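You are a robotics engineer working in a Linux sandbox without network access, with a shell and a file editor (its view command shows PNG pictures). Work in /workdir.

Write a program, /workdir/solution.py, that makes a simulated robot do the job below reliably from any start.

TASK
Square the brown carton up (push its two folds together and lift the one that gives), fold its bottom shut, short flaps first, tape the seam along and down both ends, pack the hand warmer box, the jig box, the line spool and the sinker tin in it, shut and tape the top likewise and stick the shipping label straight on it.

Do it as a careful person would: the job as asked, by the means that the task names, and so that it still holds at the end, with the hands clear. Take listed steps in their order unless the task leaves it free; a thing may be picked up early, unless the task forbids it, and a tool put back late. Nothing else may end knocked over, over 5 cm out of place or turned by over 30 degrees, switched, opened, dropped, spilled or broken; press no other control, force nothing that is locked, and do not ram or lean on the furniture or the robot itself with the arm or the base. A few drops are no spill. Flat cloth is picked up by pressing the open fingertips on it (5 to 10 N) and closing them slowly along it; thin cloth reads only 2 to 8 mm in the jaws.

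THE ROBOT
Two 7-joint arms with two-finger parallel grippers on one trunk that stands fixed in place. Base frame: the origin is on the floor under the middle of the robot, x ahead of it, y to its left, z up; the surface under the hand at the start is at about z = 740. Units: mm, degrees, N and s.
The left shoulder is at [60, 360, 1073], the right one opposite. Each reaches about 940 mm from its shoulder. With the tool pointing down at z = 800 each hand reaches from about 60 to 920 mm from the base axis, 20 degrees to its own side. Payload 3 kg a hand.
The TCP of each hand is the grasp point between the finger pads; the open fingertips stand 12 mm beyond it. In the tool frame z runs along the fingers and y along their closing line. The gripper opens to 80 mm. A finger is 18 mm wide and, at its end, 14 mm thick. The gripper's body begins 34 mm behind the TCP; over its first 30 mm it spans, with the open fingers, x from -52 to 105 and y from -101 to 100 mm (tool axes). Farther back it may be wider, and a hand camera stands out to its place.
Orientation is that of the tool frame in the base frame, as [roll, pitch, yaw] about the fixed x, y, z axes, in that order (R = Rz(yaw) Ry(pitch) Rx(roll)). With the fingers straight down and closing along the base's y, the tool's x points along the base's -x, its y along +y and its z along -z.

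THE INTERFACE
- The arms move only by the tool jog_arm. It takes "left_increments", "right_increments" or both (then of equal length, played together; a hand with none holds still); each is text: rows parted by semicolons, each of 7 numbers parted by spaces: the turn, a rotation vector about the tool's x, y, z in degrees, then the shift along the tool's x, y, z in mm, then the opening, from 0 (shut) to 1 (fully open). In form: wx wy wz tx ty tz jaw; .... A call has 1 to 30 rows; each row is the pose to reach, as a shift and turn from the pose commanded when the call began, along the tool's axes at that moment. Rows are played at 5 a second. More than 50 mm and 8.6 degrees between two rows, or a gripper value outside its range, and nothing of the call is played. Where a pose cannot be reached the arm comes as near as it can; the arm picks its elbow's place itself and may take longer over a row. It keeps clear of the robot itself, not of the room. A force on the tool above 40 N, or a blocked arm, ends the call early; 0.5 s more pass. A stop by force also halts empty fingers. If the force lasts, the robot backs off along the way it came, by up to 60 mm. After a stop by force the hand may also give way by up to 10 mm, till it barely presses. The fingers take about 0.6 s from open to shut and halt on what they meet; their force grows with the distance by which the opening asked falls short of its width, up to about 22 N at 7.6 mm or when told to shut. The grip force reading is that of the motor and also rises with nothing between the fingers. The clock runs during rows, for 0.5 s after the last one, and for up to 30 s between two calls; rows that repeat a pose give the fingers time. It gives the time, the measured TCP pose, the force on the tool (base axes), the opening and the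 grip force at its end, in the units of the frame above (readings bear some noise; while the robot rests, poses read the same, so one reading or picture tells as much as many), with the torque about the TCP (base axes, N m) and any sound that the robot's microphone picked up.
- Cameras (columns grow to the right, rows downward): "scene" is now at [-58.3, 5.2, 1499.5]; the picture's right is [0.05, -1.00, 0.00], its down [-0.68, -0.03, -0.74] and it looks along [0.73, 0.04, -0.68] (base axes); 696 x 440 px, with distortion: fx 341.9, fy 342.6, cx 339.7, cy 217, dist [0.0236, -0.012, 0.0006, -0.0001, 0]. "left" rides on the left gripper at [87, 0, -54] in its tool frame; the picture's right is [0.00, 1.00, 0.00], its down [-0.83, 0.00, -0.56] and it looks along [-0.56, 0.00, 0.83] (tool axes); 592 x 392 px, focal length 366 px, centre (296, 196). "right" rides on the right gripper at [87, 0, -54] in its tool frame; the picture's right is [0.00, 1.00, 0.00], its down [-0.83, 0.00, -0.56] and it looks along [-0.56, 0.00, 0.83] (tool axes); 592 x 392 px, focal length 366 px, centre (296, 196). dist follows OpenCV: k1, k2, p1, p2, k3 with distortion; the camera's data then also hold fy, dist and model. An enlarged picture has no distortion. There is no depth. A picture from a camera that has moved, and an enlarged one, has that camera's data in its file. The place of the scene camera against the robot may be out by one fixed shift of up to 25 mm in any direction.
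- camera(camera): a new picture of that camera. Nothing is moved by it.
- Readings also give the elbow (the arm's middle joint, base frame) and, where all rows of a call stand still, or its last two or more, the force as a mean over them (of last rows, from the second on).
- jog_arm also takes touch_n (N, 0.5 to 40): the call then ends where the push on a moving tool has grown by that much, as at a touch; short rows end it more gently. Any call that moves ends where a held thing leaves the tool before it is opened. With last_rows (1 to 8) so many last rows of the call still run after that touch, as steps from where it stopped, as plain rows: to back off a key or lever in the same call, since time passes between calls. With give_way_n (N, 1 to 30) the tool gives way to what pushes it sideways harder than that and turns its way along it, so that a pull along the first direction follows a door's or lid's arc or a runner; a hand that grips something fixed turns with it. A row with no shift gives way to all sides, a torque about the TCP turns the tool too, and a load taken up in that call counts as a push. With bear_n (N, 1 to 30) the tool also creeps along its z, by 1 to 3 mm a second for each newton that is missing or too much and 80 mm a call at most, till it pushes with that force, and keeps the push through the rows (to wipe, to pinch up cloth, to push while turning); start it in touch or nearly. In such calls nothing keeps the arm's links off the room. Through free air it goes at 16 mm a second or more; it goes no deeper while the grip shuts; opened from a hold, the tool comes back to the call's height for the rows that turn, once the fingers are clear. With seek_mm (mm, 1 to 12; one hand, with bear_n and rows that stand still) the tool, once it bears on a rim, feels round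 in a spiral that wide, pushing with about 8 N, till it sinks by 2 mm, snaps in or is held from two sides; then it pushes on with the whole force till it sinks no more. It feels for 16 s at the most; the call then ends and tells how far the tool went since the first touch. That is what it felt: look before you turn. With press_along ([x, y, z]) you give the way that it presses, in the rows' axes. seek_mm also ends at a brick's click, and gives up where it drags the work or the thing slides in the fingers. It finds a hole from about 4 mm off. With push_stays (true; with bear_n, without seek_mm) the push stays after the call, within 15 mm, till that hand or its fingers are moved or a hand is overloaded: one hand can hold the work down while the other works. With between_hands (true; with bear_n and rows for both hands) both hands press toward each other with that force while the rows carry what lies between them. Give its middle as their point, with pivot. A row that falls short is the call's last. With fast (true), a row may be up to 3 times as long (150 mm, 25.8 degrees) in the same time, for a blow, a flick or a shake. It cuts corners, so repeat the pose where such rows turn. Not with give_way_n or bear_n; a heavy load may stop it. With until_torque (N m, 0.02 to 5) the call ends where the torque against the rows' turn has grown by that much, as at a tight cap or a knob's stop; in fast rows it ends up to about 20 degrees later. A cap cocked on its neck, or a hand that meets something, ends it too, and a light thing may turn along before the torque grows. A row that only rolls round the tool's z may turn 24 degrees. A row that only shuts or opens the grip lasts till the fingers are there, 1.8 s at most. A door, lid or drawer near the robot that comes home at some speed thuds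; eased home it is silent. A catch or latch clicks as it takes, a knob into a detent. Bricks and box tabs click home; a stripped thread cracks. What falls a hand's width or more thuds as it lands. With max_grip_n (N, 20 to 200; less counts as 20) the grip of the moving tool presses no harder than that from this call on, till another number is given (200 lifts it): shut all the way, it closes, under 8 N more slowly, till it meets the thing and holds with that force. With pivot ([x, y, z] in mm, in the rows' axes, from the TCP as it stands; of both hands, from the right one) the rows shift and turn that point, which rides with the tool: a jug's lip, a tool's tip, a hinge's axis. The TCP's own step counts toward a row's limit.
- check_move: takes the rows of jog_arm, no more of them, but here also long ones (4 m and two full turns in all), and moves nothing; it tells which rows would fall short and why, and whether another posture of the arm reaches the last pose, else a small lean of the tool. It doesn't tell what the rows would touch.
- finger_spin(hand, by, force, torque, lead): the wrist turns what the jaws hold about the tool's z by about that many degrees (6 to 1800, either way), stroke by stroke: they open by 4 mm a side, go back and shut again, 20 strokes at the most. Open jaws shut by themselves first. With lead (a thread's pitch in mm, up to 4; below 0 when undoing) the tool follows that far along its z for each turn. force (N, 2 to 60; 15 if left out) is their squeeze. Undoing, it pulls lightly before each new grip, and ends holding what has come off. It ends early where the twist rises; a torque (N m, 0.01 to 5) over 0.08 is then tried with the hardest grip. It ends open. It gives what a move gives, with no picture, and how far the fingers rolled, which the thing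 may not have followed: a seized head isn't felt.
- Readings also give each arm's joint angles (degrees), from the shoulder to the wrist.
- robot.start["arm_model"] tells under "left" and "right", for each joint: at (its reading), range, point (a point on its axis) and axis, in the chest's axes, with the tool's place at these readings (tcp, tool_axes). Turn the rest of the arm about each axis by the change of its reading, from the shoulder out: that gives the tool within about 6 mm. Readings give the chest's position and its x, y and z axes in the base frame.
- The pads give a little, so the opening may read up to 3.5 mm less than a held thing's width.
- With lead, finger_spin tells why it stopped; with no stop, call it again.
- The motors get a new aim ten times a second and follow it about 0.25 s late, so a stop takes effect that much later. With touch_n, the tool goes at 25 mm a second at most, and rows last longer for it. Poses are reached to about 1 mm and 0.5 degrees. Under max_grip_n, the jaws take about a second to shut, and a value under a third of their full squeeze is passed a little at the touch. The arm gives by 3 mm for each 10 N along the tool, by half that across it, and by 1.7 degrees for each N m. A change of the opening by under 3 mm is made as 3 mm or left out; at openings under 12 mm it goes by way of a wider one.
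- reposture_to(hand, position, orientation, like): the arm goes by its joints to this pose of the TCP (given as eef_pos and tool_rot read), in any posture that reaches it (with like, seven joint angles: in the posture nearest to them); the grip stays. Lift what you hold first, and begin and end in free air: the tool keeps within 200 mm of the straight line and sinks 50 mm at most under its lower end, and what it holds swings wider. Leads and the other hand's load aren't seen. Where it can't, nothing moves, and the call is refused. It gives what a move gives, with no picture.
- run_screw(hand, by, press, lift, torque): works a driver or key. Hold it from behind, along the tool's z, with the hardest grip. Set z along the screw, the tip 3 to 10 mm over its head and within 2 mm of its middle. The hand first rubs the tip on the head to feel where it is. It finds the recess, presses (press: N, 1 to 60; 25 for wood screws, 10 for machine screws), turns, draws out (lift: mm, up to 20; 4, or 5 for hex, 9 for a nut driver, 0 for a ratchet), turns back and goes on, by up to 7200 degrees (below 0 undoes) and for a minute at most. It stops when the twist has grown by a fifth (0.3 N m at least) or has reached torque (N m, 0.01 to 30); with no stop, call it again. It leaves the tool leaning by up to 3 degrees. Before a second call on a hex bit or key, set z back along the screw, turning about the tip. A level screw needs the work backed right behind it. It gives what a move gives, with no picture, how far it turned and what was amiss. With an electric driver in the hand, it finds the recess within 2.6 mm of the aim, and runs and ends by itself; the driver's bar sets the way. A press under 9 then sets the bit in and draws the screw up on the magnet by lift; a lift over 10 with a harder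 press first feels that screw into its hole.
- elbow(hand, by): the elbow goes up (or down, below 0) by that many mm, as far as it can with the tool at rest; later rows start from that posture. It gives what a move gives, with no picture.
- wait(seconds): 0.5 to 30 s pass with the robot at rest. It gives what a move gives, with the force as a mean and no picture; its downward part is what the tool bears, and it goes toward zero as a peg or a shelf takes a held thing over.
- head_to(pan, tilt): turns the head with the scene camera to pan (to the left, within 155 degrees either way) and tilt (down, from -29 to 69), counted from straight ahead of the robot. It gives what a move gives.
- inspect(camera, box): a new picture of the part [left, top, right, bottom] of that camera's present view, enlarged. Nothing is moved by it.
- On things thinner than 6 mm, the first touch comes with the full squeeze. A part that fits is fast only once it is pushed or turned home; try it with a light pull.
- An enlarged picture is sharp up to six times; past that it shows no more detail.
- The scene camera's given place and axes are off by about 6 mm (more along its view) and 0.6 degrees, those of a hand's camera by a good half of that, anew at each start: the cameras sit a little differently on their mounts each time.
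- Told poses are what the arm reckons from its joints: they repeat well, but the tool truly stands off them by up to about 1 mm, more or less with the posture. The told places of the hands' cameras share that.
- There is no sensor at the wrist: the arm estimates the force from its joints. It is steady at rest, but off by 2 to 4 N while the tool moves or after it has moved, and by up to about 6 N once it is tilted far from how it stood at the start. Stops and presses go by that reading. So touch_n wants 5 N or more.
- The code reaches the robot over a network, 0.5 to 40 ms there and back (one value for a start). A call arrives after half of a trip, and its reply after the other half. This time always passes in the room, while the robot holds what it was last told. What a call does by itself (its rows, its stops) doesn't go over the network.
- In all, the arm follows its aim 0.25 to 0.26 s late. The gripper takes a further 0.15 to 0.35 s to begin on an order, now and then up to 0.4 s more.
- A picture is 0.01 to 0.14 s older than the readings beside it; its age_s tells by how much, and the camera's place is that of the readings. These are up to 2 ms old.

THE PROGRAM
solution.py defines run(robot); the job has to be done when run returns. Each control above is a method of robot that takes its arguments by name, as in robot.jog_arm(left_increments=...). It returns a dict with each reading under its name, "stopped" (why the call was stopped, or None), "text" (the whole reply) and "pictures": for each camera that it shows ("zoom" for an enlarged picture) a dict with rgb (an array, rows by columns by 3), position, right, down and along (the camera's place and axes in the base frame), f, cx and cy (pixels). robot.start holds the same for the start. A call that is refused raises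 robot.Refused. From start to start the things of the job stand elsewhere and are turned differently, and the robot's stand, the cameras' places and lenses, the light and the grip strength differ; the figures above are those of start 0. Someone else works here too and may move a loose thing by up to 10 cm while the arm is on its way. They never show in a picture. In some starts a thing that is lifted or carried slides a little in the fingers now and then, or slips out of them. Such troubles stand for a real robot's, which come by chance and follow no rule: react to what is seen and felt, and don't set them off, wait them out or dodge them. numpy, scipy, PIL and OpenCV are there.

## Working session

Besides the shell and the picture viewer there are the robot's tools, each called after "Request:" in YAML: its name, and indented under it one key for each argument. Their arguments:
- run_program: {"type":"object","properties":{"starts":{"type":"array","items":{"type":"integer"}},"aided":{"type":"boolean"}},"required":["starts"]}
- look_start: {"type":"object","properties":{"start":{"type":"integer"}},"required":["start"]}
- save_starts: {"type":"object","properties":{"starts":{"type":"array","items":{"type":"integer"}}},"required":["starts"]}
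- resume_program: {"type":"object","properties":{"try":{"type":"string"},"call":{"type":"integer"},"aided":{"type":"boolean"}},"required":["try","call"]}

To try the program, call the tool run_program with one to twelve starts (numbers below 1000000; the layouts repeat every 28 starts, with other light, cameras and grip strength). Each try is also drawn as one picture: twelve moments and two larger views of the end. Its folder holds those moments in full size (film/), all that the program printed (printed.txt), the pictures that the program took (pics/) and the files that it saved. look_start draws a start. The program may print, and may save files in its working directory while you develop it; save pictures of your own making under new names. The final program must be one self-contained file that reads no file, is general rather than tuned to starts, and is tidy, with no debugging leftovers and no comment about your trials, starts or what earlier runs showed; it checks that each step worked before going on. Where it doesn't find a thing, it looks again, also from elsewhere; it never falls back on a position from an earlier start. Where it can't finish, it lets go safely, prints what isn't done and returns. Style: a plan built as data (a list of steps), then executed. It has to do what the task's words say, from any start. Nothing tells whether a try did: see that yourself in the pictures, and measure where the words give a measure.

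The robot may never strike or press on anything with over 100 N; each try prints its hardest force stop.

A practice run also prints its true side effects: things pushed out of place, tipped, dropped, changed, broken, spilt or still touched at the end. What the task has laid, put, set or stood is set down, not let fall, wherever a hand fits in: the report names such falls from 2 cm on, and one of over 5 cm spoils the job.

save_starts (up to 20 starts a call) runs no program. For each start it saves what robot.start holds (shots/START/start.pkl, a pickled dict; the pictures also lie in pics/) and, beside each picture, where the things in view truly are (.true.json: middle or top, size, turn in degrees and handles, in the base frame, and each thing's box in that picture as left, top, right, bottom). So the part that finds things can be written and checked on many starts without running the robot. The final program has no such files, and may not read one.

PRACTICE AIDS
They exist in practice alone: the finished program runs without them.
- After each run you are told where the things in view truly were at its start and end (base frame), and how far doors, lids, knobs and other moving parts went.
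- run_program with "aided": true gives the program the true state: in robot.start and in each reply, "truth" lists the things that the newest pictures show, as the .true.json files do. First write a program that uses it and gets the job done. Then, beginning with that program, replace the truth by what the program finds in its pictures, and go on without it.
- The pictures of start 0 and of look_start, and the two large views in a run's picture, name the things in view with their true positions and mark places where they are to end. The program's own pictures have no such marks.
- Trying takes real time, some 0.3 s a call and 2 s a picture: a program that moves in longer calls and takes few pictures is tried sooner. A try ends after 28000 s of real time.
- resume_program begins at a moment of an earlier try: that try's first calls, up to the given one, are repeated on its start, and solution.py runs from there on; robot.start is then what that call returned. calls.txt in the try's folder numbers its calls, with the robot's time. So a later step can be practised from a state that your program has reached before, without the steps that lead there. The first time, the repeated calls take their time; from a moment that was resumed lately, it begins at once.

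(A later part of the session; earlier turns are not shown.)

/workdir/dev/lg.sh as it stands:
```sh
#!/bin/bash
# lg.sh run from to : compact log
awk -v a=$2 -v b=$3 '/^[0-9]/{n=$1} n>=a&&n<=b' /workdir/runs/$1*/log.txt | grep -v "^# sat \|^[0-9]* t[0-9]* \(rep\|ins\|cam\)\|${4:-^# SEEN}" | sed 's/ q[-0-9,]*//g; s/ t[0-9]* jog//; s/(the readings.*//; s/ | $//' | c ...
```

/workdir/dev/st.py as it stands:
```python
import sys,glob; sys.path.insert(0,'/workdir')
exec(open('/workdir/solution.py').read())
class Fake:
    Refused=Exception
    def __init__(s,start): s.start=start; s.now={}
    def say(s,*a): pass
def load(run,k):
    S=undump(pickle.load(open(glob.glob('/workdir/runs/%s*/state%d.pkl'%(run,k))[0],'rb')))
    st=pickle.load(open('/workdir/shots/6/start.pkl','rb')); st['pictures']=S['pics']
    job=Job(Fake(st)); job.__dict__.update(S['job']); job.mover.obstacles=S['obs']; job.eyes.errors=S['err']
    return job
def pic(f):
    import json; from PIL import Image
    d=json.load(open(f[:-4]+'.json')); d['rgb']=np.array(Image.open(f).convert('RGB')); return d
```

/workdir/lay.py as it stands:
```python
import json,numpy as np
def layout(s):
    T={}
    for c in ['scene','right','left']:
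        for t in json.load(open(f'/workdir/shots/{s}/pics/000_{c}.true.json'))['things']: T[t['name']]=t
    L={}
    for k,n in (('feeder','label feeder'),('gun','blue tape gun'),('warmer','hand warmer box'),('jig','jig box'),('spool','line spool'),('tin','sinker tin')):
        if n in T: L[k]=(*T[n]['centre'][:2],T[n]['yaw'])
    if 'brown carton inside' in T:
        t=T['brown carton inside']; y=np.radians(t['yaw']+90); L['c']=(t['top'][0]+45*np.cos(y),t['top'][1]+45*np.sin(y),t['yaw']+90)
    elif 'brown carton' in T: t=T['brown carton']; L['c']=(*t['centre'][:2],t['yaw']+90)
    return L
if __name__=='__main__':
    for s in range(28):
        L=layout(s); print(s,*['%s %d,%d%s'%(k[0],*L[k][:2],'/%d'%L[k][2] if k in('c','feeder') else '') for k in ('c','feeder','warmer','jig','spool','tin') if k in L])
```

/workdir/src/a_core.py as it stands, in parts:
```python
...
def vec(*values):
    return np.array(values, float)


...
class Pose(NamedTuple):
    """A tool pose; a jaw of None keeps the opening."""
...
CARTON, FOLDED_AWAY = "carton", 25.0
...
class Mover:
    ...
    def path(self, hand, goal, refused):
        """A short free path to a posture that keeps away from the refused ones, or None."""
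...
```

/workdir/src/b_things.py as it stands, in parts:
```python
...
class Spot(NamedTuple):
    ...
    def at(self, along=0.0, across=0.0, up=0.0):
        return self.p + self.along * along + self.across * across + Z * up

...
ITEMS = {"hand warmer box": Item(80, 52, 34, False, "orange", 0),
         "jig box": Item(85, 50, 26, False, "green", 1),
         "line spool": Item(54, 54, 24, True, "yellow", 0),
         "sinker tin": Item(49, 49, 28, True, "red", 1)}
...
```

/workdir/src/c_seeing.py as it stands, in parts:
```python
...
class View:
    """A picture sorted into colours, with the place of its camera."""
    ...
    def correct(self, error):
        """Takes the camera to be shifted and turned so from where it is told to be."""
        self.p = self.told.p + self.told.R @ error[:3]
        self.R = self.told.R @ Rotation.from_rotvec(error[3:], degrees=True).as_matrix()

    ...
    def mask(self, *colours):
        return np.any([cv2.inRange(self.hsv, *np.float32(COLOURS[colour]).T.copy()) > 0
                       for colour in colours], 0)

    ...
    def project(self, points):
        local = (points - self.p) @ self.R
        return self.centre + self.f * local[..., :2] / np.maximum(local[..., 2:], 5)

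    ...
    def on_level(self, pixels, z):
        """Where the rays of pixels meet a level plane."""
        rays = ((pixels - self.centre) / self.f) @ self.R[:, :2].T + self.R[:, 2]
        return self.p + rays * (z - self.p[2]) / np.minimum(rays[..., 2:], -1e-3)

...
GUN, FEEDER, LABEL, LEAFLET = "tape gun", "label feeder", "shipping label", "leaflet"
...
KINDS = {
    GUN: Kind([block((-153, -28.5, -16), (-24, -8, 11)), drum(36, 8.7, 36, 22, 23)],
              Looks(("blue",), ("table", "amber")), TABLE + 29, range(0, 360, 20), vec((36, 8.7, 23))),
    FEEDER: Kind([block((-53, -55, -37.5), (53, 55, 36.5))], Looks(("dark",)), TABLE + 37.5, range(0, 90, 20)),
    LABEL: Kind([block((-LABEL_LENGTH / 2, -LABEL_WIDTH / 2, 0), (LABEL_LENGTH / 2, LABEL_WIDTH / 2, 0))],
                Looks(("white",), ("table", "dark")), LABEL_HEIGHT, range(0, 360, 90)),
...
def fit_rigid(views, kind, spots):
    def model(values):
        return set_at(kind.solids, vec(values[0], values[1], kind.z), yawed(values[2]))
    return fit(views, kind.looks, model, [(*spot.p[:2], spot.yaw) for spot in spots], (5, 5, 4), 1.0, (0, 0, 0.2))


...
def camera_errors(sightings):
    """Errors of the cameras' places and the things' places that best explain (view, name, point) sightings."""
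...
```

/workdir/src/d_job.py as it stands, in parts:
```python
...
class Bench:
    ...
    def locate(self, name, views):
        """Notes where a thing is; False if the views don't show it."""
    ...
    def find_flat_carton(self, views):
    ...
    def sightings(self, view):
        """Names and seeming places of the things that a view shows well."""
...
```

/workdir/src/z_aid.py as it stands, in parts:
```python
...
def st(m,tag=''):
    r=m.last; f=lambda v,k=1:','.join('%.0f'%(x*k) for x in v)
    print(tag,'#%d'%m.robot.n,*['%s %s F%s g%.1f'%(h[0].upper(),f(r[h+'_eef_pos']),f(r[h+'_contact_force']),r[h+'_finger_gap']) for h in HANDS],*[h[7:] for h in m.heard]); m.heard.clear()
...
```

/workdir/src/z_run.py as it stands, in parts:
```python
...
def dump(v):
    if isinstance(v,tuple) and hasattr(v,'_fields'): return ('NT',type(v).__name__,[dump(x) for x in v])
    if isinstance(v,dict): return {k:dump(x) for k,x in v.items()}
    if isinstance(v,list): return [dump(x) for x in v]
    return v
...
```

```bash
cd /workdir && awk '/^[0-9]/{n=$1} n>=29&&n<=70' runs/080_start33/log.txt | grep -v " rep " | cut -c1-110; cat > /tmp/t3.py <<'E'
exec(open('/workdir/dev/st.py').read())
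from PIL import Image
fs=sorted(glob.glob('/workdir/runs/080_start33/pics/*_left.png'))[3:7]
out=[]
for f in fs:
    p=pic(f); v=View('left',p,None)
    u=v.project(vec(578,75,752)); print(f[-12:],u.round())
    x,y=np.int32(u); x=np.clip(x,60,530); y=np.clip(y,60,330)
    c=p['rgb'][y-60:y+60,x-60:x+60]; m=np.dstack([v.mask('yellow'),v.mask('table'),v.mask('white')])[y-60:y+60,x-60:x+60].astype(np.uint8)*255
    out.append(np.vstack([cv2.resize(c,(300,300),interpolation=cv2.INTER_CUBIC),cv2.resize(m,(300,300),interpolation=0)]))
Image.fromarray(np.hstack(out)).save('/workdir/pics/m.png')
print(ITEMS)
E
python /tmp/t3.py
```

```text
29 t0 cam {'camera': 'right'} |  | taken
32 t0 cam {'camera': 'right'} |  | taken
#   C 701 -275 91 0 -1 0 0 0 err [ 1.  -0.1] 0.6 in=655,-275,818/-90
# SEEN tape gun [2.8 2.8 0. ] 0.4
# SEEN shipping label [-1.6  0.9  0. ] -0.5
# SEEN hand warmer box [-3.  -2.2  0. ] 0.5
# SEEN jig box [-0.5 -1.   0. ] 0.2
35 t0 ins {'camera': 'scene', 'box': [197, 88, 527, 342]} |  | 1.75 times; it has an f, cx and cy of its own
40 t0 cam {'camera': 'left'} |  | taken
43 t0 cam {'camera': 'left'} |  | taken
44 t0 cam {'camera': 'left'} |  | taken
45 t0 cam {'camera': 'right'} |  | taken
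48 t0 cam {'camera': 'left'} |  | taken
51 t0 cam {'camera': 'left'} |  | taken
54 t0 cam {'camera': 'left'} |  | taken
57 t0 cam {'camera': 'left'} |  | taken
60 t0 cam {'camera': 'left'} |  | taken
63 t0 cam {'camera': 'left'} |  | taken
66 t0 cam {'camera': 'left'} |  | taken
68 t0 cam {'camera': 'left'} |  | taken
048_left.png [299. 192.]
052_left.png [292. 192.]
053_left.png [292. 193.]
057_left.png [291. 185.]
{'hand warmer box': Item(length=80, width=52, height=34, round=False, colour='orange', row=0), 'jig box': Item(length=85, width=50, height=26, round=False, colour='green', row=1), 'line spool': Item(length=54, width=54, height=24, round=True, colour='yellow', row=0), 'sinker tin': Item(length=49, width=49, height=28, round=True, colour='red', row=1)}
```

View /workdir/pics/m.png

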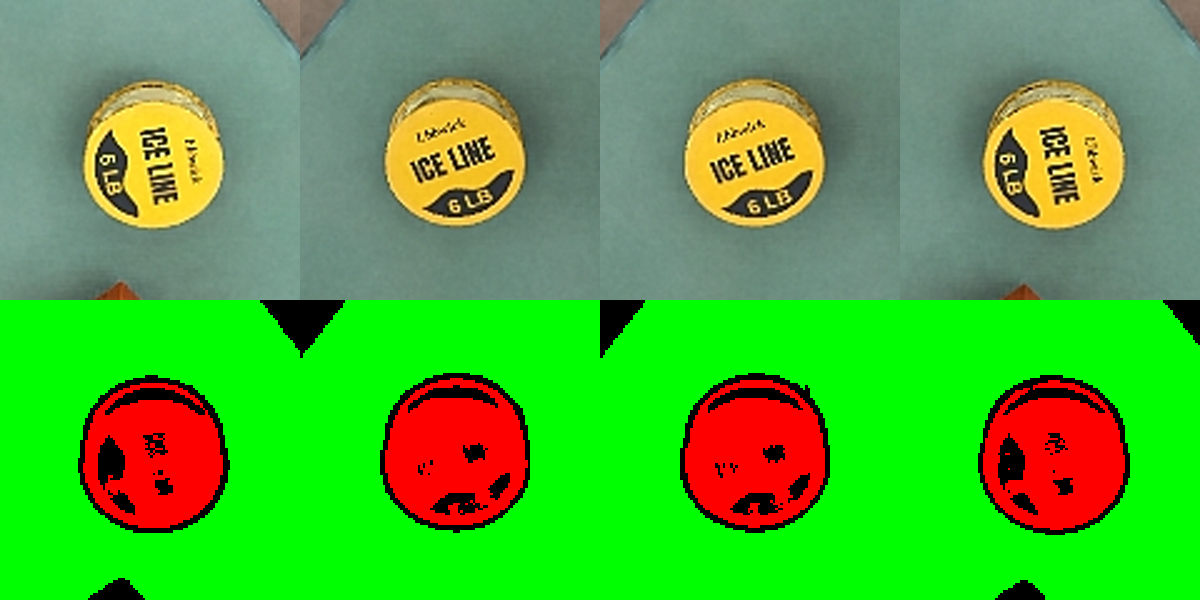

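```bash
cd /workdir && cat > /tmp/t4.py <<'E'
exec(open('/workdir/dev/st.py').read())
np.set_printoptions(precision=2,suppress=True)
job=load('080_start33',1); print({k:v for k,v in job.eyes.errors.items()})
d='/workdir/runs/080_start33/pics/'
fs=sorted(glob.glob(d+'*.png')); print([f.split('/')[-1] for f in fs[3:14]])
def mk(fs):
    views=[]
    for f in fs:
        n=f.split('_')[-1][:-4]; views.append(View('scene' if n=='zoom' else n,pic(f),None))
    return views
views=mk(fs[4:13])
job.spots={k:v for k,v in job.spots.items()}
for n in job.spots: job.spots[n]=job.spots[n]
S=[]
for v,f in zip(views,fs[4:13]):
    ss=list(job.sightings(v)); S+=[(v,*s) for s in ss]
    print(f[-13:],v.p.round(),[(n[:5],tuple((p-(job.spots[n].p if n in job.spots else job.carton.at(-75)))[:2].round(1).tolist())) for n,p in ss])
print(camera_errors(S))
for f in sorted(glob.glob(d+'*_left.png'))[3:5]:
    v=View('left',pic(f),None); print(v.p.round(), fit_rigid([v],KINDS['line spool'],[job.spots['line spool']]))
E
python /tmp/t4.py
```

```text
{'scene': array([ 9.45, -4.12, 19.01, -0.09,  0.53, -0.38]), 'left': array([-0.7 , -0.67, -2.61,  0.06, -0.02, -0.11]), 'right': array([-0.  , -4.46, -0.62,  0.14,  0.01,  0.12])}
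['008_scene.png', '009_zoom.png', '010_zoom.png', '011_zoom.png', '012_zoom.png', '018_left.png', '023_left.png', '029_right.png', '034_right.png', '038_right.png', '042_zoom.png']
/009_zoom.png [ -60.  -11. 1497.] [('tape ', (-6.1, 15.8)), ('shipp', (2.6, 18.5)), ('hand ', (-0.4, 24.6)), ('jig b', (-4.6, 19.0)), ('line ', (-1.8, 23.3)), ('sinke', (0.5, 21.1)), ('carto', (-3.9, 93.0))]
/010_zoom.png [ -60.  -11. 1497.] [('hand ', (0.2, 25.0)), ('jig b', (-4.6, 19.3)), ('line ', (-2.7, 22.9)), ('sinke', (1.0, 21.6))]
/011_zoom.png [ -60.  -11. 1497.] [('shipp', (2.8, 18.6)), ('jig b', (-4.8, 19.1)), ('carto', (-4.2, 93.1))]
/012_zoom.png [ -60.  -11. 1497.] [('tape ', (-6.1, 15.6))]
/018_left.png [ 605. -156. 1135.] [('hand ', (0.2, -0.9)), ('jig b', (1.6, 2.4)), ('line ', (1.0, -0.4)), ('sinke', (-0.3, 1.2))]
/023_left.png [ 622.  130. 1095.] [('jig b', (2.3, -1.1)), ('line ', (1.5, -2.4)), ('sinke', (0.4, -1.4))]
029_right.png [ 669. -358. 1128.] [('jig b', (0.2, 5.0))]
034_right.png [ 636. -167. 1128.] [('carto', (3.9, 69.3))]
038_right.png [ 588. -657. 1115.] [('tape ', (6.7, 0.3))]
{'left': array([-0.42, -1.08, -6.48,  0.01, -0.02,  0.06]), 'right': array([-0.51, -4.42, -0.91,  0.14,  0.  ,  0.04]), 'scene': array([14.44, -4.04, 16.38, -0.06,  0.26, -0.38])}
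[ 486.  -41. 1077.] Fit(values=array([578.45,  76.92,   5.67]), score=np.float64(1994.0576248672185), seen=np.float64(0.8136288125576568), wrong=np.float64(0.0))
[ 486.  192. 1076.] Fit(values=array([579.5 ,  75.34,   8.69]), score=np.float64(2137.3349385380884), seen=np.float64(0.8581374698906505), wrong=np.float64(0.0))
```

```bash
cd /workdir && cat > /tmp/t4.py <<'E'
exec(open('/workdir/dev/st.py').read())
np.set_printoptions(precision=2,suppress=True)
job=load('080_start33',1); true=dict(job.spots); tc=job.carton
d='/workdir/runs/080_start33/pics/'
fs=sorted(glob.glob(d+'*.png'))
views=[View('scene' if 'zoom' in f else f.split('_')[-1][:-4],pic(f),None) for f in fs[4:13]]
job.spots={}; job.carton=None; job.mover.obstacles={LEAFLET:job.mover.obstacles[LEAFLET]}
job.find_flat_carton(views[:1])
for n in KINDS: print(n,job.locate(n,views[:1]))
S=[]
for v,f in zip(views,fs[4:13]):
    ss=list(job.sightings(v)); S+=[(v,*s) for s in ss]
    print(f[-13:],v.p.round(),[(n[:5],tuple((p-(true[n].p if n in true else tc.p))[:2].round(1).tolist())) for n,p in ss])
print(camera_errors(S))
E
python /tmp/t4.py
```

```text
tape gun True
label feeder True
shipping label True
hand warmer box True
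jig box True
line spool True
sinker tin True
/009_zoom.png [ -60.  -11. 1497.] [('tape ', (-6.0, 15.8)), ('shipp', (2.4, 18.5)), ('hand ', (-0.4, 24.5)), ('jig b', (-4.6, 18.9)), ('line ', (-2.0, 23.3)), ('sinke', (0.9, 20.9)), ('carto', (-3.4, 18.1))]
/010_zoom.png [ -60.  -11. 1497.] [('hand ', (0.1, 25.0)), ('jig b', (-4.6, 19.2)), ('line ', (-2.7, 22.9)), ('sinke', (1.1, 21.7))]
/011_zoom.png [ -60.  -11. 1497.] [('shipp', (2.9, 18.5)), ('jig b', (-4.6, 19.2)), ('carto', (-3.8, 18.2))]
/012_zoom.png [ -60.  -11. 1497.] [('tape ', (-6.1, 15.7))]
/018_left.png [ 605. -156. 1135.] [('jig b', (1.6, 2.3)), ('line ', (1.0, -0.3)), ('sinke', (-0.2, 1.3))]
/023_left.png [ 622.  130. 1095.] [('shipp', (100.0, -65.8)), ('jig b', (2.2, -1.1)), ('sinke', (0.5, -1.3))]
029_right.png [ 669. -358. 1128.] [('jig b', (0.1, 4.9))]
034_right.png [ 636. -167. 1128.] [('carto', (4.4, -5.7))]
038_right.png [ 588. -657. 1115.] [('tape ', (6.8, 0.3))]
{'left': array([-0.43, -0.8 , -6.62,  0.06, -0.04,  0.04]), 'right': array([-0.54, -4.5 , -0.98,  0.14,  0.  ,  0.05]), 'scene': array([15.05, -4.96, 15.59, -0.11,  0.23, -0.39])}
```

```bash
cd /workdir && cat > /tmp/t5.py <<'E'
exec(open('/workdir/dev/st.py').read())
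import re,os,multiprocessing as mp
sys.path.insert(0,'/workdir/dev')
from lay import layout
def get(d):
    run=os.path.basename(d); job=load(run,1); s=int(run.split('start')[1])%28
    fs=sorted(glob.glob(d+'/pics/*.png'))
    views=[View('scene' if 'zoom' in f else f.split('_')[-1][:-4],pic(f),None) for f in fs[4:13]]
    if [v.camera for v in views]!=['scene']*4+['left']*2+['right']*3: return None
    job.spots={}; job.carton=None; job.mover.obstacles={LEAFLET:job.mover.obstacles[LEAFLET]}
    job.find_flat_carton(views[:1])
    for n in KINDS: job.locate(n,views[:1])
    S=[(v,*x) for v in views for x in job.sightings(v)]
    for v in views: v.rgb=v.hsv=None
    T={t['name']:t['centre'] for c in ('scene','left','right') for t in __import__('json').load(open('/workdir/shots/%d/pics/000_%s.true.json'%(s,c)))['things'] if 'centre' in t}
    T[GUN]=T.get('blue tape gun'); T[CARTON]=None
    return run,[(v.camera,v.f,v.centre,tuple(v.told[:2]),n,p) for v,n,p in S],T
if __name__=='__main__':
    R=[r for r in mp.Pool(2).map(get,sorted(glob.glob('/workdir/runs/07[789]_*')+glob.glob('/workdir/runs/080_*'))) if r]
    pickle.dump(R,open('/tmp/sight.pkl','wb')); print(len(R))
E
OMP_NUM_THREADS=1 python /tmp/t5.py; cat > /tmp/t6.py <<'E'
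exec(open('/workdir/dev/st.py').read())
np.set_printoptions(precision=1,suppress=True,linewidth=200)
R=pickle.load(open('/tmp/sight.pkl','rb'))
def new_errors(sightings,scale=1.5,sh=(3,.3)):
    cameras = sorted({view.camera for view, _, _ in sightings})
    names = sorted({name for _, name, _ in sightings})
    pixels = [view.project(point) for view, _, point in sightings]
    places = np.array([np.median([point for _, seen, point in sightings if seen == name], 0) for name in names])
    spread = np.concatenate([[15] * 3 + [0.5] * 3 if camera == "scene" else [sh[0]] * 3 + [sh[1]] * 3 for camera in cameras])
    def misses(values, width):
        errors, shifts = values[:len(spread)].reshape(-1, 6), values[len(spread):].reshape(-1, 2)
        found = [values[:len(spread)] / spread]
        for (view, name, _), pixel in zip(sightings, pixels):
            view.correct(errors[cameras.index(view.camera)])
            k = names.index(name)
            miss = (view.on_level(pixel, places[k, 2]) - places[k])[:2] - shifts[k]
            found.append(miss / scale / math.sqrt(1 + miss @ miss / width ** 2))
        return np.concatenate(found)
    values = np.zeros(len(spread) + 2 * len(names))
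    for width in (30, 10, 4):
        values = least_squares(misses, values, args=(width,)).x
    return dict(zip(cameras, values[:len(spread)].reshape(-1, 6)))
def mkS(S):
    out=[]
    for cam,f,c,told,n,p in S:
        v=View.__new__(View); v.camera,v.f,v.centre,v.told=cam,f,c,Pose(*told); v.correct(np.zeros(6)); out.append((v,n,p))
    return out
for tag,fn in [('old',camera_errors)]+[('new %s %s'%(sc,sh),(lambda S,sc=sc,sh=sh:new_errors(S,sc,sh))) for sc in (0.7,1,1.5) for sh in ((3,.3),(2,.25))]:
    E={c:[] for c in ('scene','left','right')}; Zs=[]; M=[]
    for run,S0,T in R:
        S=mkS(S0); px=[v.project(p) for v,n,p in S]; e=fn(S); Zs.append(e['left'][2]); m=[]
        for (v,n,p),u in zip(S,px):
            if T.get(n) is None or n==LABEL: continue
            v.correct(e[v.camera]); d=(v.on_level(u,p[2])-T[n])[:2]
            if np.linalg.norm(d)<15: E[v.camera].append(np.linalg.norm(d)); m.append(np.linalg.norm(d))
        M.append(np.mean(m))
    print(tag,{c:'%.2f/%.1f'%(np.mean(v),np.max(v)) for c,v in E.items()},'left z sd %.1f max %.1f'%(np.std(Zs),np.abs(Zs).max()),'worst run %.1f'%max(M))
E
OMP_NUM_THREADS=1 python /tmp/t6.py
```

```text
32
old {'scene': '1.63/5.4', 'left': '1.63/4.2', 'right': '1.44/3.3'} left z sd 3.1 max 8.1 worst run 2.9
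new 0.7 (3, 0.3) {'scene': '1.65/5.2', 'left': '1.65/4.2', 'right': '1.43/3.8'} left z sd 2.9 max 6.1 worst run 3.0
new 0.7 (2, 0.25) {'scene': '1.66/5.1', 'left': '1.71/4.4', 'right': '1.40/3.1'} left z sd 2.0 max 4.2 worst run 2.8
new 1 (3, 0.3) {'scene': '1.62/5.1', 'left': '1.65/4.2', 'right': '1.39/3.1'} left z sd 2.3 max 5.0 worst run 2.8
new 1 (2, 0.25) {'scene': '1.67/5.0', 'left': '1.74/4.6', 'right': '1.56/4.7'} left z sd 1.4 max 3.2 worst run 2.8
new 1.5 (3, 0.3) {'scene': '1.65/5.0', 'left': '1.70/4.6', 'right': '1.60/5.2'} left z sd 1.6 max 3.6 worst run 2.8
new 1.5 (2, 0.25) {'scene': '1.70/4.8', 'left': '1.79/4.9', 'right': '1.79/5.7'} left z sd 0.9 max 1.9 worst run 3.0
```

```bash
cd /workdir && dev/lg.sh 080_start31 270 296; dev/lg.sh 080_start42 346 358; sed -n '/^def on_flap/,/^def top_press/p' src/b_things.py
```

```text
270 l8 r8 | L 576,39,992 F-1,-0,-1 g0 R 686,-155,991 F-0,1,1 g0
# fit 154294 0.93 0.002
#   C 631 -57 120 89 1 -46 1 -46 err [ 2.7 -0. ] -0.2 in=629,-57,748/-60
# STEP 10 bend the long top flaps apart
282 l4 r4 | L 664,-25,906 F-3,-0,3 g0 R 600,-89,906 F-1,1,5 g0 | stopped in row 4 (right hand): the force on the tool changed by as much as was asked; the commanded pose 
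# TROUBLE a hand ran into something
283 r4 | L 663,-26,906 F-2,-1,2 g0 R 600,-89,908 F0,2,4 g40
284 r9 | L 663,-26,906 F-3,-1,0 g0 R 605,-106,1059 F-3,1,-1 g40
285 l4 | L 663,-25,906 F-2,-0,3 g40 R 604,-106,1059 F-3,0,-1 g40
286 l9 | L 657,-9,1058 F-2,-1,0 g40 R 605,-106,1059 F-2,0,-0 g40
# fit 156781 0.94 0.002
#   C 647 -45 117 89 1 -46 -2 -46 err [ 2.9 -0.1] 0.6 in=644,-44,748/-64
294 l4 r4 | L 466,383,1198 F-1,-1,-0 g0 R 466,-463,1199 F-1,0,0 g0
346 l8 r8 | L 540,42,992 F1,2,-4 g0 R 642,-157,991 F0,-0,1 g0
# fit 151707 0.91 0.003
#   C 591 -56 117 88 0 -46 1 -45 err [ 2.1 -0. ] -0.1 in=589,-57,748/-63
# STEP 10 bend the long top flaps apart
356 l4 r4 | L 625,-25,906 F1,4,0 g0 R 559,-84,906 F-1,-0,3 g0 | stopped in row 4 (right hand): the force on the tool changed by as much as was asked; the commanded pose n
# TROUBLE a hand ran into something
357 r4 | L 624,-25,906 F1,4,1 g0 R 559,-85,908 F4,-0,5 g39
358 r9 | L 624,-25,906 F1,3,-2 g0 R 562,-104,1059 F0,2,-2 g40
def on_flap(crease, inward, angle, radius, R, gap):
    """Open jaws with the inner finger on the outside of a flap; angles count inward."""
    edge = inward * sind(angle) + Z * cosd(angle)
    normal = Z * sind(angle) - inward * cosd(angle)
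    inner = R[:, 1] * np.sign(R[:, 1] @ inward)
    reach = np.interp(angle, [-40, -10], [16, 0])
    lowest = min((R @ vec(x, 0, 12 - reach) + inner * y) @ normal for x in (-9, 9) for y in (40, 54))
    tip = R[:, 2] * (12 - reach) + inner * (40 + 14 * np.clip(0.5 - 2.5 * (inner @ normal), 0, 1))
    radius = np.interp(angle, [-25, 0], [FLAP, radius])
    sideways = np.cross(edge, normal)
    return Pose(crease + edge * (radius - tip @ edge) + normal * (3.5 + gap - lowest)
                - sideways * (tip @ sideways), R, 1.0)


def short_flaps_script(carton, first=0.0):
    """Folds the short flaps well past flat and holds them, so that they spring back to flat."""
    def both(angle, gap=0.0, up=0.0):
        lean = np.interp(angle, [-40, 0, 60, 100, 145], [12, 20, 25, 22, 6])
        return [on_flap(carton.at(100 * side, 0, SHORT_CREASE + up), -carton.along * side, angle,
                        np.interp(angle, [0, 90], [44, 42]),
                        frame(-carton.along * side * sind(lean) - Z * cosd(lean), y=carton.along), gap)
                for side in (1, -1)]
    return [together([both(first, 20, 70)]),
            together([both(first, 15)] + [both(a) for a in np.arange(first - 6, 151, 6)]),
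            dict(wait=20),
            together([both(a) for a in np.linspace(150, 75, 8)] + [both(75, 20, 80)])]


def leaning_apart(carton, side, lean, tilt=10.0):
    """Tool axes over a long flap; the two hands lean away from each other along the seam."""
    down = -carton.across * side * sind(tilt) - Z * cosd(tilt)
    return frame(down * cosd(lean) - carton.along * side * sind(lean), x=carton.along * side)


def long_flaps_script(carton, first=0.0):
    """Folds the long flaps, the far one with the left hand."""
    def both(angle, gap=0.0, up=0.0):
        return [on_flap(carton.at(2 * side, 75 * side, LONG_CREASE + up), -carton.across * side, angle,
                        np.interp(angle, [0, 90], [56, 50]),
                        leaning_apart(carton, side, 30, np.interp(angle, [-52, -10], [-2, 10])), gap)
                for side in (1, -1)]
    return [together([both(first, 20, 70)]),
            together([both(first, 15)] + [both(a) for a in np.linspace(first - 6, 94, 26)]),
            dict(wait=25),
            together([both(a) for a in np.linspace(94, 45, 6)] + [both(45, 20, 70)])]


def spread_script(carton, long, most):
    """Bends a pair of flaps outward from inside, so that a hand can reach down between them."""
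    def both(angle, gap=0.0, up=0.0):
        poses = []
        for side in (1, -1):
            if long:
                out, R = carton.across * side, leaning_apart(carton, side, 37)
                apart = np.interp(angle, [0, 15, 30], [4, 1, -2])
                crease = carton.at(apart * side, 75 * side, LONG_CREASE + up)
            else:
                out, crease = carton.along * side, carton.at(100 * side, 0, SHORT_CREASE + up)
                R = frame(-Z * cosd(12) - out * sind(12), x=out)
            edge, normal = out * sind(angle) + Z * cosd(angle), Z * sind(angle) - out * cosd(angle)
            corner = min((R @ vec(x, y, 0) for x in (-9, 9) for y in (-14, 14)), key=lambda point: point @ normal)
            tip = crease + edge * (52 - corner @ edge) + normal * (gap - corner @ normal)
            poses.append(Pose(tip - R[:, 2] * 12, R, 0.0))
        return poses
    return [together([both(0, 19, 70)]), together([both(0, 19)], step=20, touch=15),
            together([both(a) for a in np.linspace(-5, most, 16)]), dict(wait=12),
            together([both(a) for a in np.linspace(most, 20, 6)] + [both(20, 0, 90)])]


def top_press(carton, along, across, R, jaw, up=0.0):
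```

```bash
cd /workdir && grep -n "rip\|snap" runs/080_start35/log.txt | cut -c1-200; grep -n "rip\|snap" runs/079_start9/log.txt | cut -c1-200;  dev/lg.sh 080_start35 524 534; dev/lg.sh 080_start42 34 44 XXX
```

```text
242:193 t348 jog r7 q-64,55,85,122,-121,25,63 | L 594,7,932 F-2,2,15 g47 R 680,-164,1064 F4,-6,-2 g22 | heard: rip
243:194 t350 jog r8 q-66,52,89,121,-112,24,58 | L 594,7,932 F-2,3,15 g47 R 679,-164,1102 F2,-4,-3 g22 | heard: rip
244:195 t353 jog r11 q-67,50,91,122,-108,25,58 | L 595,8,932 F-1,3,15 g47 R 670,-148,1122 F1,-2,4 g22 | heard: rip
246:197 t355 jog r2 q-66,50,92,122,-109,26,60 | L 595,8,932 F-1,2,15 g47 R 664,-138,1122 F0,0,5 g22 | heard: rip
247:198 t357 jog r8 q-68,68,85,120,-87,14,46 | L 595,7,932 F-1,3,14 g47 R 698,-198,1086 F0,-1,6 g22 | heard: rip
253:204 t367 jog r7 q-64,64,85,121,-102,14,66 | L 648,41,935 F-2,2,15 g0 R 665,-139,1085 F1,-2,5 g22 | heard: rip, rip
254:205 t370 jog r9 q-59,65,88,123,-115,20,82 | L 649,41,935 F-1,2,15 g0 R 630,-76,1085 F2,-2,6 g22 | heard: rip
255:206 t376 jog r30 q13,40,61,113,-120,88,56 | L 649,39,935 F0,-1,14 g0 R 486,179,1016 F-1,3,-4 g22 | heard: rip
256:207 t377 jog r1 q13,41,60,113,-121,88,57 | L 649,39,935 F0,-1,14 g0 R 486,179,1010 F-2,4,-2 g22 | heard: rip
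257:208 t379 jog r7 q15,43,57,113,-123,89,59 | L 649,39,935 F0,-1,14 g0 R 487,180,978 F-0,4,-2 g22 | heard: rip
258:209 t383 jog r17 q-16,35,76,121,-117,64,75 | L 649,39,935 F0,0,15 g0 R 522,116,1043 F-0,5,-2 g22 | heard: snap
638:512 t889 jog r7 q-62,62,80,123,-136,30,73 | L 599,2,858 F-4,4,16 g47 R 678,-174,991 F4,-4,-1 g22 | heard: rip
639:513 t892 jog r8 q-64,58,83,123,-129,28,70 | L 599,2,858 F-3,4,16 g47 R 678,-173,1028 F3,-3,-4 g22 | heard: rip
640:514 t894 jog r11 q-64,56,86,124,-125,29,70 | L 599,2,858 F-3,4,16 g47 R 668,-157,1048 F2,-1,5 g22 | heard: rip
642:516 t896 jog r2 q-64,56,86,125,-125,30,71 | L 599,2,858 F-3,4,16 g47 R 663,-146,1049 F1,-2,5 g22 | heard: rip
643:517 t898 jog r8 q-66,70,77,118,-110,10,64 | L 599,2,858 F-2,4,15 g47 R 693,-208,1012 F1,0,7 g22 | heard: rip
649:523 t909 jog r7 q-63,75,82,121,-123,19,77 | L 655,32,860 F-4,2,16 g0 R 663,-147,1012 F2,-2,6 g22 | heard: rip, rip
650:524 t912 jog r9 q-59,78,85,125,-132,27,87 | L 655,32,860 F-4,2,16 g0 R 631,-83,1012 F2,-2,8 g22 | heard: rip
651:525 t918 jog r30 q14,53,59,109,-129,96,58 | L 656,31,860 F-2,0,15 g0 R 500,179,942 F-0,3,-2 g22 | heard: rip
652:526 t919 jog r1 q15,54,59,109,-129,95,59 | L 656,31,860 F-2,0,15 g0 R 500,179,936 F-1,5,-0 g22 | heard: rip
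653:527 t921 jog r7 q17,56,56,108,-130,96,61 | L 656,31,860 F-2,0,15 g0 R 500,179,906 F-1,5,-0 g22 | heard: rip
654:528 t925 jog r17 q-12,50,73,121,-128,75,77 | L 656,31,860 F-1,0,15 g0 R 534,115,970 F-1,5,-2 g22 | heard: snap, rip, snap
234:189 t340 jog r7 q-71,54,90,129,-123,28,68 | L 556,6,932 F-2,3,18 g47 R 640,-166,1064 F2,-6,-0 g22 | heard: rip
235:190 t342 jog r8 q-73,51,94,129,-115,26,63 | L 556,6,932 F-3,3,18 g47 R 640,-165,1101 F1,-4,-3 g22 | heard: rip
236:191 t344 jog r11 q-74,50,97,129,-111,27,63 | L 556,6,932 F-2,3,18 g47 R 630,-149,1122 F-0,-2,1 g22 | heard: rip
238:193 t346 jog r2 q-73,50,98,130,-112,28,65 | L 556,6,932 F-2,2,18 g47 R 625,-139,1121 F1,-2,7 g22 | heard: rip
239:194 t349 jog r8 q-73,66,86,126,-95,13,55 | L 556,6,932 F-2,3,18 g48 R 658,-199,1085 F0,-1,7 g22 | heard: rip
240:195 t350 jog r2 q-72,66,87,126,-98,13,59 | L 556,6,932 F-2,3,18 g48 R 652,-189,1084 F1,-2,8 g22 | heard: rip
245:200 t359 jog r7 q-69,66,89,128,-110,17,74 | L 610,40,935 F-3,2,18 g0 R 625,-140,1085 F0,-3,6 g22 | heard: rip, rip
246:201 t361 jog r9 q-64,67,92,130,-120,24,86 | L 610,40,935 F-3,2,18 g0 R 590,-76,1084 F2,-1,6 g22 | heard: rip
247:202 t368 jog r30 q15,38,61,116,-117,91,59 | L 611,39,935 F-2,-2,19 g0 R 450,180,1014 F-3,1,1 g22 | heard: rip
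248:203 t368 jog r1 q15,38,60,116,-117,91,60 | L 611,39,935 F-2,-2,19 g0 R 450,179,1009 F-4,4,1 g22 | heard: rip
249:204 t370 jog r7 q17,42,59,116,-120,92,62 | L 611,39,935 F-2,-2,18 g0 R 450,179,978 F-3,5,2 g22 | heard: rip
250:205 t374 jog r17 q-16,30,79,125,-113,66,78 | L 611,38,935 F-1,-2,18 g0 R 485,117,1041 F-3,6,-0 g22 | heard: snap
606:488 t847 jog r7 q-67,57,83,131,-138,32,80 | L 560,4,858 F-3,0,19 g47 R 636,-172,990 F1,-7,-2 g22 | heard: rip
607:489 t849 jog r8 q-70,54,87,131,-131,30,77 | L 560,4,858 F-3,1,19 g47 R 635,-172,1027 F0,-3,-4 g22 | heard: rip
608:490 t852 jog r11 q-70,53,90,131,-127,30,76 | L 560,4,858 F-3,0,18 g47 R 627,-155,1047 F-0,-1,2 g22 | heard: rip
610:492 t854 jog r2 q-69,53,90,132,-128,31,78 | L 560,4,858 F-3,0,18 g47 R 621,-145,1047 F0,-0,8 g22 | heard: rip
611:493 t856 jog r8 q-71,69,79,125,-120,11,76 | L 560,4,858 F-3,-0,18 g47 R 651,-207,1011 F-1,0,6 g22 | heard: rip
617:499 t866 jog r7 q-68,73,83,129,-130,20,86 | L 616,34,860 F-6,1,19 g0 R 621,-145,1010 F0,-3,6 g22 | heard: rip, rip
618:500 t869 jog r9 q-62,76,86,132,-135,30,93 | L 616,34,860 F-6,2,19 g0 R 590,-81,1010 F0,-1,4 g22 | heard: rip
619:501 t875 jog r30 q18,51,58,112,-124,98,61 | L 617,34,860 F-4,-1,19 g0 R 462,182,941 F-2,3,2 g22 | heard: rip
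620:502 t876 jog r1 q18,51,58,112,-125,98,62 | L 617,34,860 F-4,-1,19 g0 R 463,182,934 F-4,4,2 g22 | heard: rip
621:503 t878 jog r7 q20,55,56,110,-127,99,63 | L 617,34,860 F-4,-1,19 g0 R 463,182,904 F-2,3,2 g22 | heard: rip
622:504 t882 jog r17 q-10,46,73,124,-124,77,81 | L 617,34,860 F-3,-1,19 g0 R 495,117,968 F-5,4,-0 g22 | heard: snap, rip, snap
524 r9 | L 655,32,860 F-4,2,16 g0 R 631,-83,1012 F2,-2,8 g22 | heard: rip
525 r30 | L 656,31,860 F-2,0,15 g0 R 500,179,942 F-0,3,-2 g22 | heard: rip
526 r1 | L 656,31,860 F-2,0,15 g0 R 500,179,936 F-1,5,-0 g22 | heard: rip
527 r7 | L 656,31,860 F-2,0,15 g0 R 500,179,906 F-1,5,-0 g22 | heard: rip
528 r17 | L 656,31,860 F-1,0,15 g0 R 534,115,970 F-1,5,-2 g22 | heard: snap, rip, snap
529 r13 | L 656,31,860 F-1,-0,15 g0 R 509,166,955 F2,0,-2 g22
530 l3 | L 681,38,974 F-0,0,1 g0 R 509,166,955 F1,1,-3 g22
# SEEN sinker tin [2.1 2.  0. ] 0.3
# MOVED sinker tin 599.0 193.0 754.0 89.0
37 l4 | L 620,209,808 F-0,-0,-1 g73 R 610,-480,1076 F0,-1,2 g80
# MOVED sinker tin 596.0 191.0 754.0 89.0
# SEEN sinker tin [22.1 15.3  0. ] -0.2
# SEEN sinker tin [24.1 18.   0. ] 0.3
# MOVED sinker tin 556.0 161.0 754.0 90.0
39 l1 | L 620,209,768 F-1,1,0 g73 R 610,-480,1076 F-0,-0,2 g80
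40 l4 | L 620,209,768 F-1,1,-0 g0 R 611,-480,1076 F-0,-0,2 g80
41 l4 | L 620,209,768 F-1,1,-0 g73 R 611,-480,1076 F-0,-1,2 g80
# TROUBLE the fingers missed the sinker tin
42 l9 | L 620,209,928 F0,0,-3 g73 R 611,-479,1076 F-1,-0,2 g80
```

```bash
cd /workdir && for d in runs/079_* runs/080_* runs/078_*; do awk '/STEP 10 /{f=1} f&&/ jog l4 q[-0-9,]* r4 /&&/,90[0-9] F/{print $(NF>30?9:9),$10,$11,$13,$14; exit}' $d/log.txt; done | column -c 200; awk '/STEP 10 /{f=1} /STEP 11 /{f=0} f' runs/080_start28/log.txt | grep jog | sed 's/ q[-0-9,]*//g' | cut -c1-120
```

```text
325 t579 jog l4 r4 | L 701,-25,906 F2,0,3 g0 R 640,-91,906 F-3,0,9 g0 | 
326 t582 jog l16 r16 | L 766,9,866 F4,0,2 g0 R 574,-125,864 F-3,-2,4 g0 | 
328 t598 jog l8 r8 | L 735,-8,999 F2,1,-4 g0 R 605,-108,999 F-1,0,-2 g0 | bash: column: command not found
```

```bash
cd /workdir && for d in runs/077_* runs/078_* runs/079_* runs/080_*; do awk '/STEP 10 /{f=1} /STEP 11 /{f=0} f' $d/log.txt | grep "jog l4 q[-0-9,]* r4 .*,90[0-9] F" | head -1 | sed 's/.*| L [-0-9,]* F\([-0-9,]*\) g0 R [-0-9,]* F\([-0-9,]*\) .*/\1 \2;/' | tr '\n' ' '; done; echo; for d in runs/080_start31 runs/080_start42 runs/080_start28; do grep -h '"name"\|^28[0-3]\|^35[5-6]' $d/calls.txt | cut -c1-420 | tail -3; done | head -8
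```

```text
-3,-1,8 1,-0,8; 0,-1,8 -3,3,6; -1,-0,7 -0,-2,10; -2,-3,6 0,1,9; 1,1,5 1,2,10; 0,2,9 -2,1,6; -0,0,4 -0,2,6; -0,-0,8 -0,1,11; 1,-3,6 -1,-1,13; -3,-1,5 -1,0,8; -2,-1,7 -2,0,8; 0,0,5 0,4,7; -2,-0,9 0,1,10; 0,-1,9 0,1,11; 1,1,6 -2,3,11; 1,2,7 -2,-0,10; 2,0,7 2,0,9; 1,1,7 0,2,7; -1,-2,10 -1,3,8; -2,-2,8 0,-0,7; 0,3,9 -2,-3,8; 2,0,3 -3,0,9; -2,-2,4 -0,-1,10; -0,0,6 -1,2,16; -3,-0,3 -1,1,5; 1,3,5 -1,-1,11; -1,1,7 1,2,8; 1,2,7 -0,0,12; 0,1,7 -0,-1,12; 1,4,0 -1,-0,3; 
283 514.3 s jog_arm
355 630.6 s inspect
356 630.6 s inspect
283 484.6 s inspect
355 597.7 s inspect
356 601.7 s jog_arm
283 502.7 s reposture_to
355 635.0 s jog_arm
```

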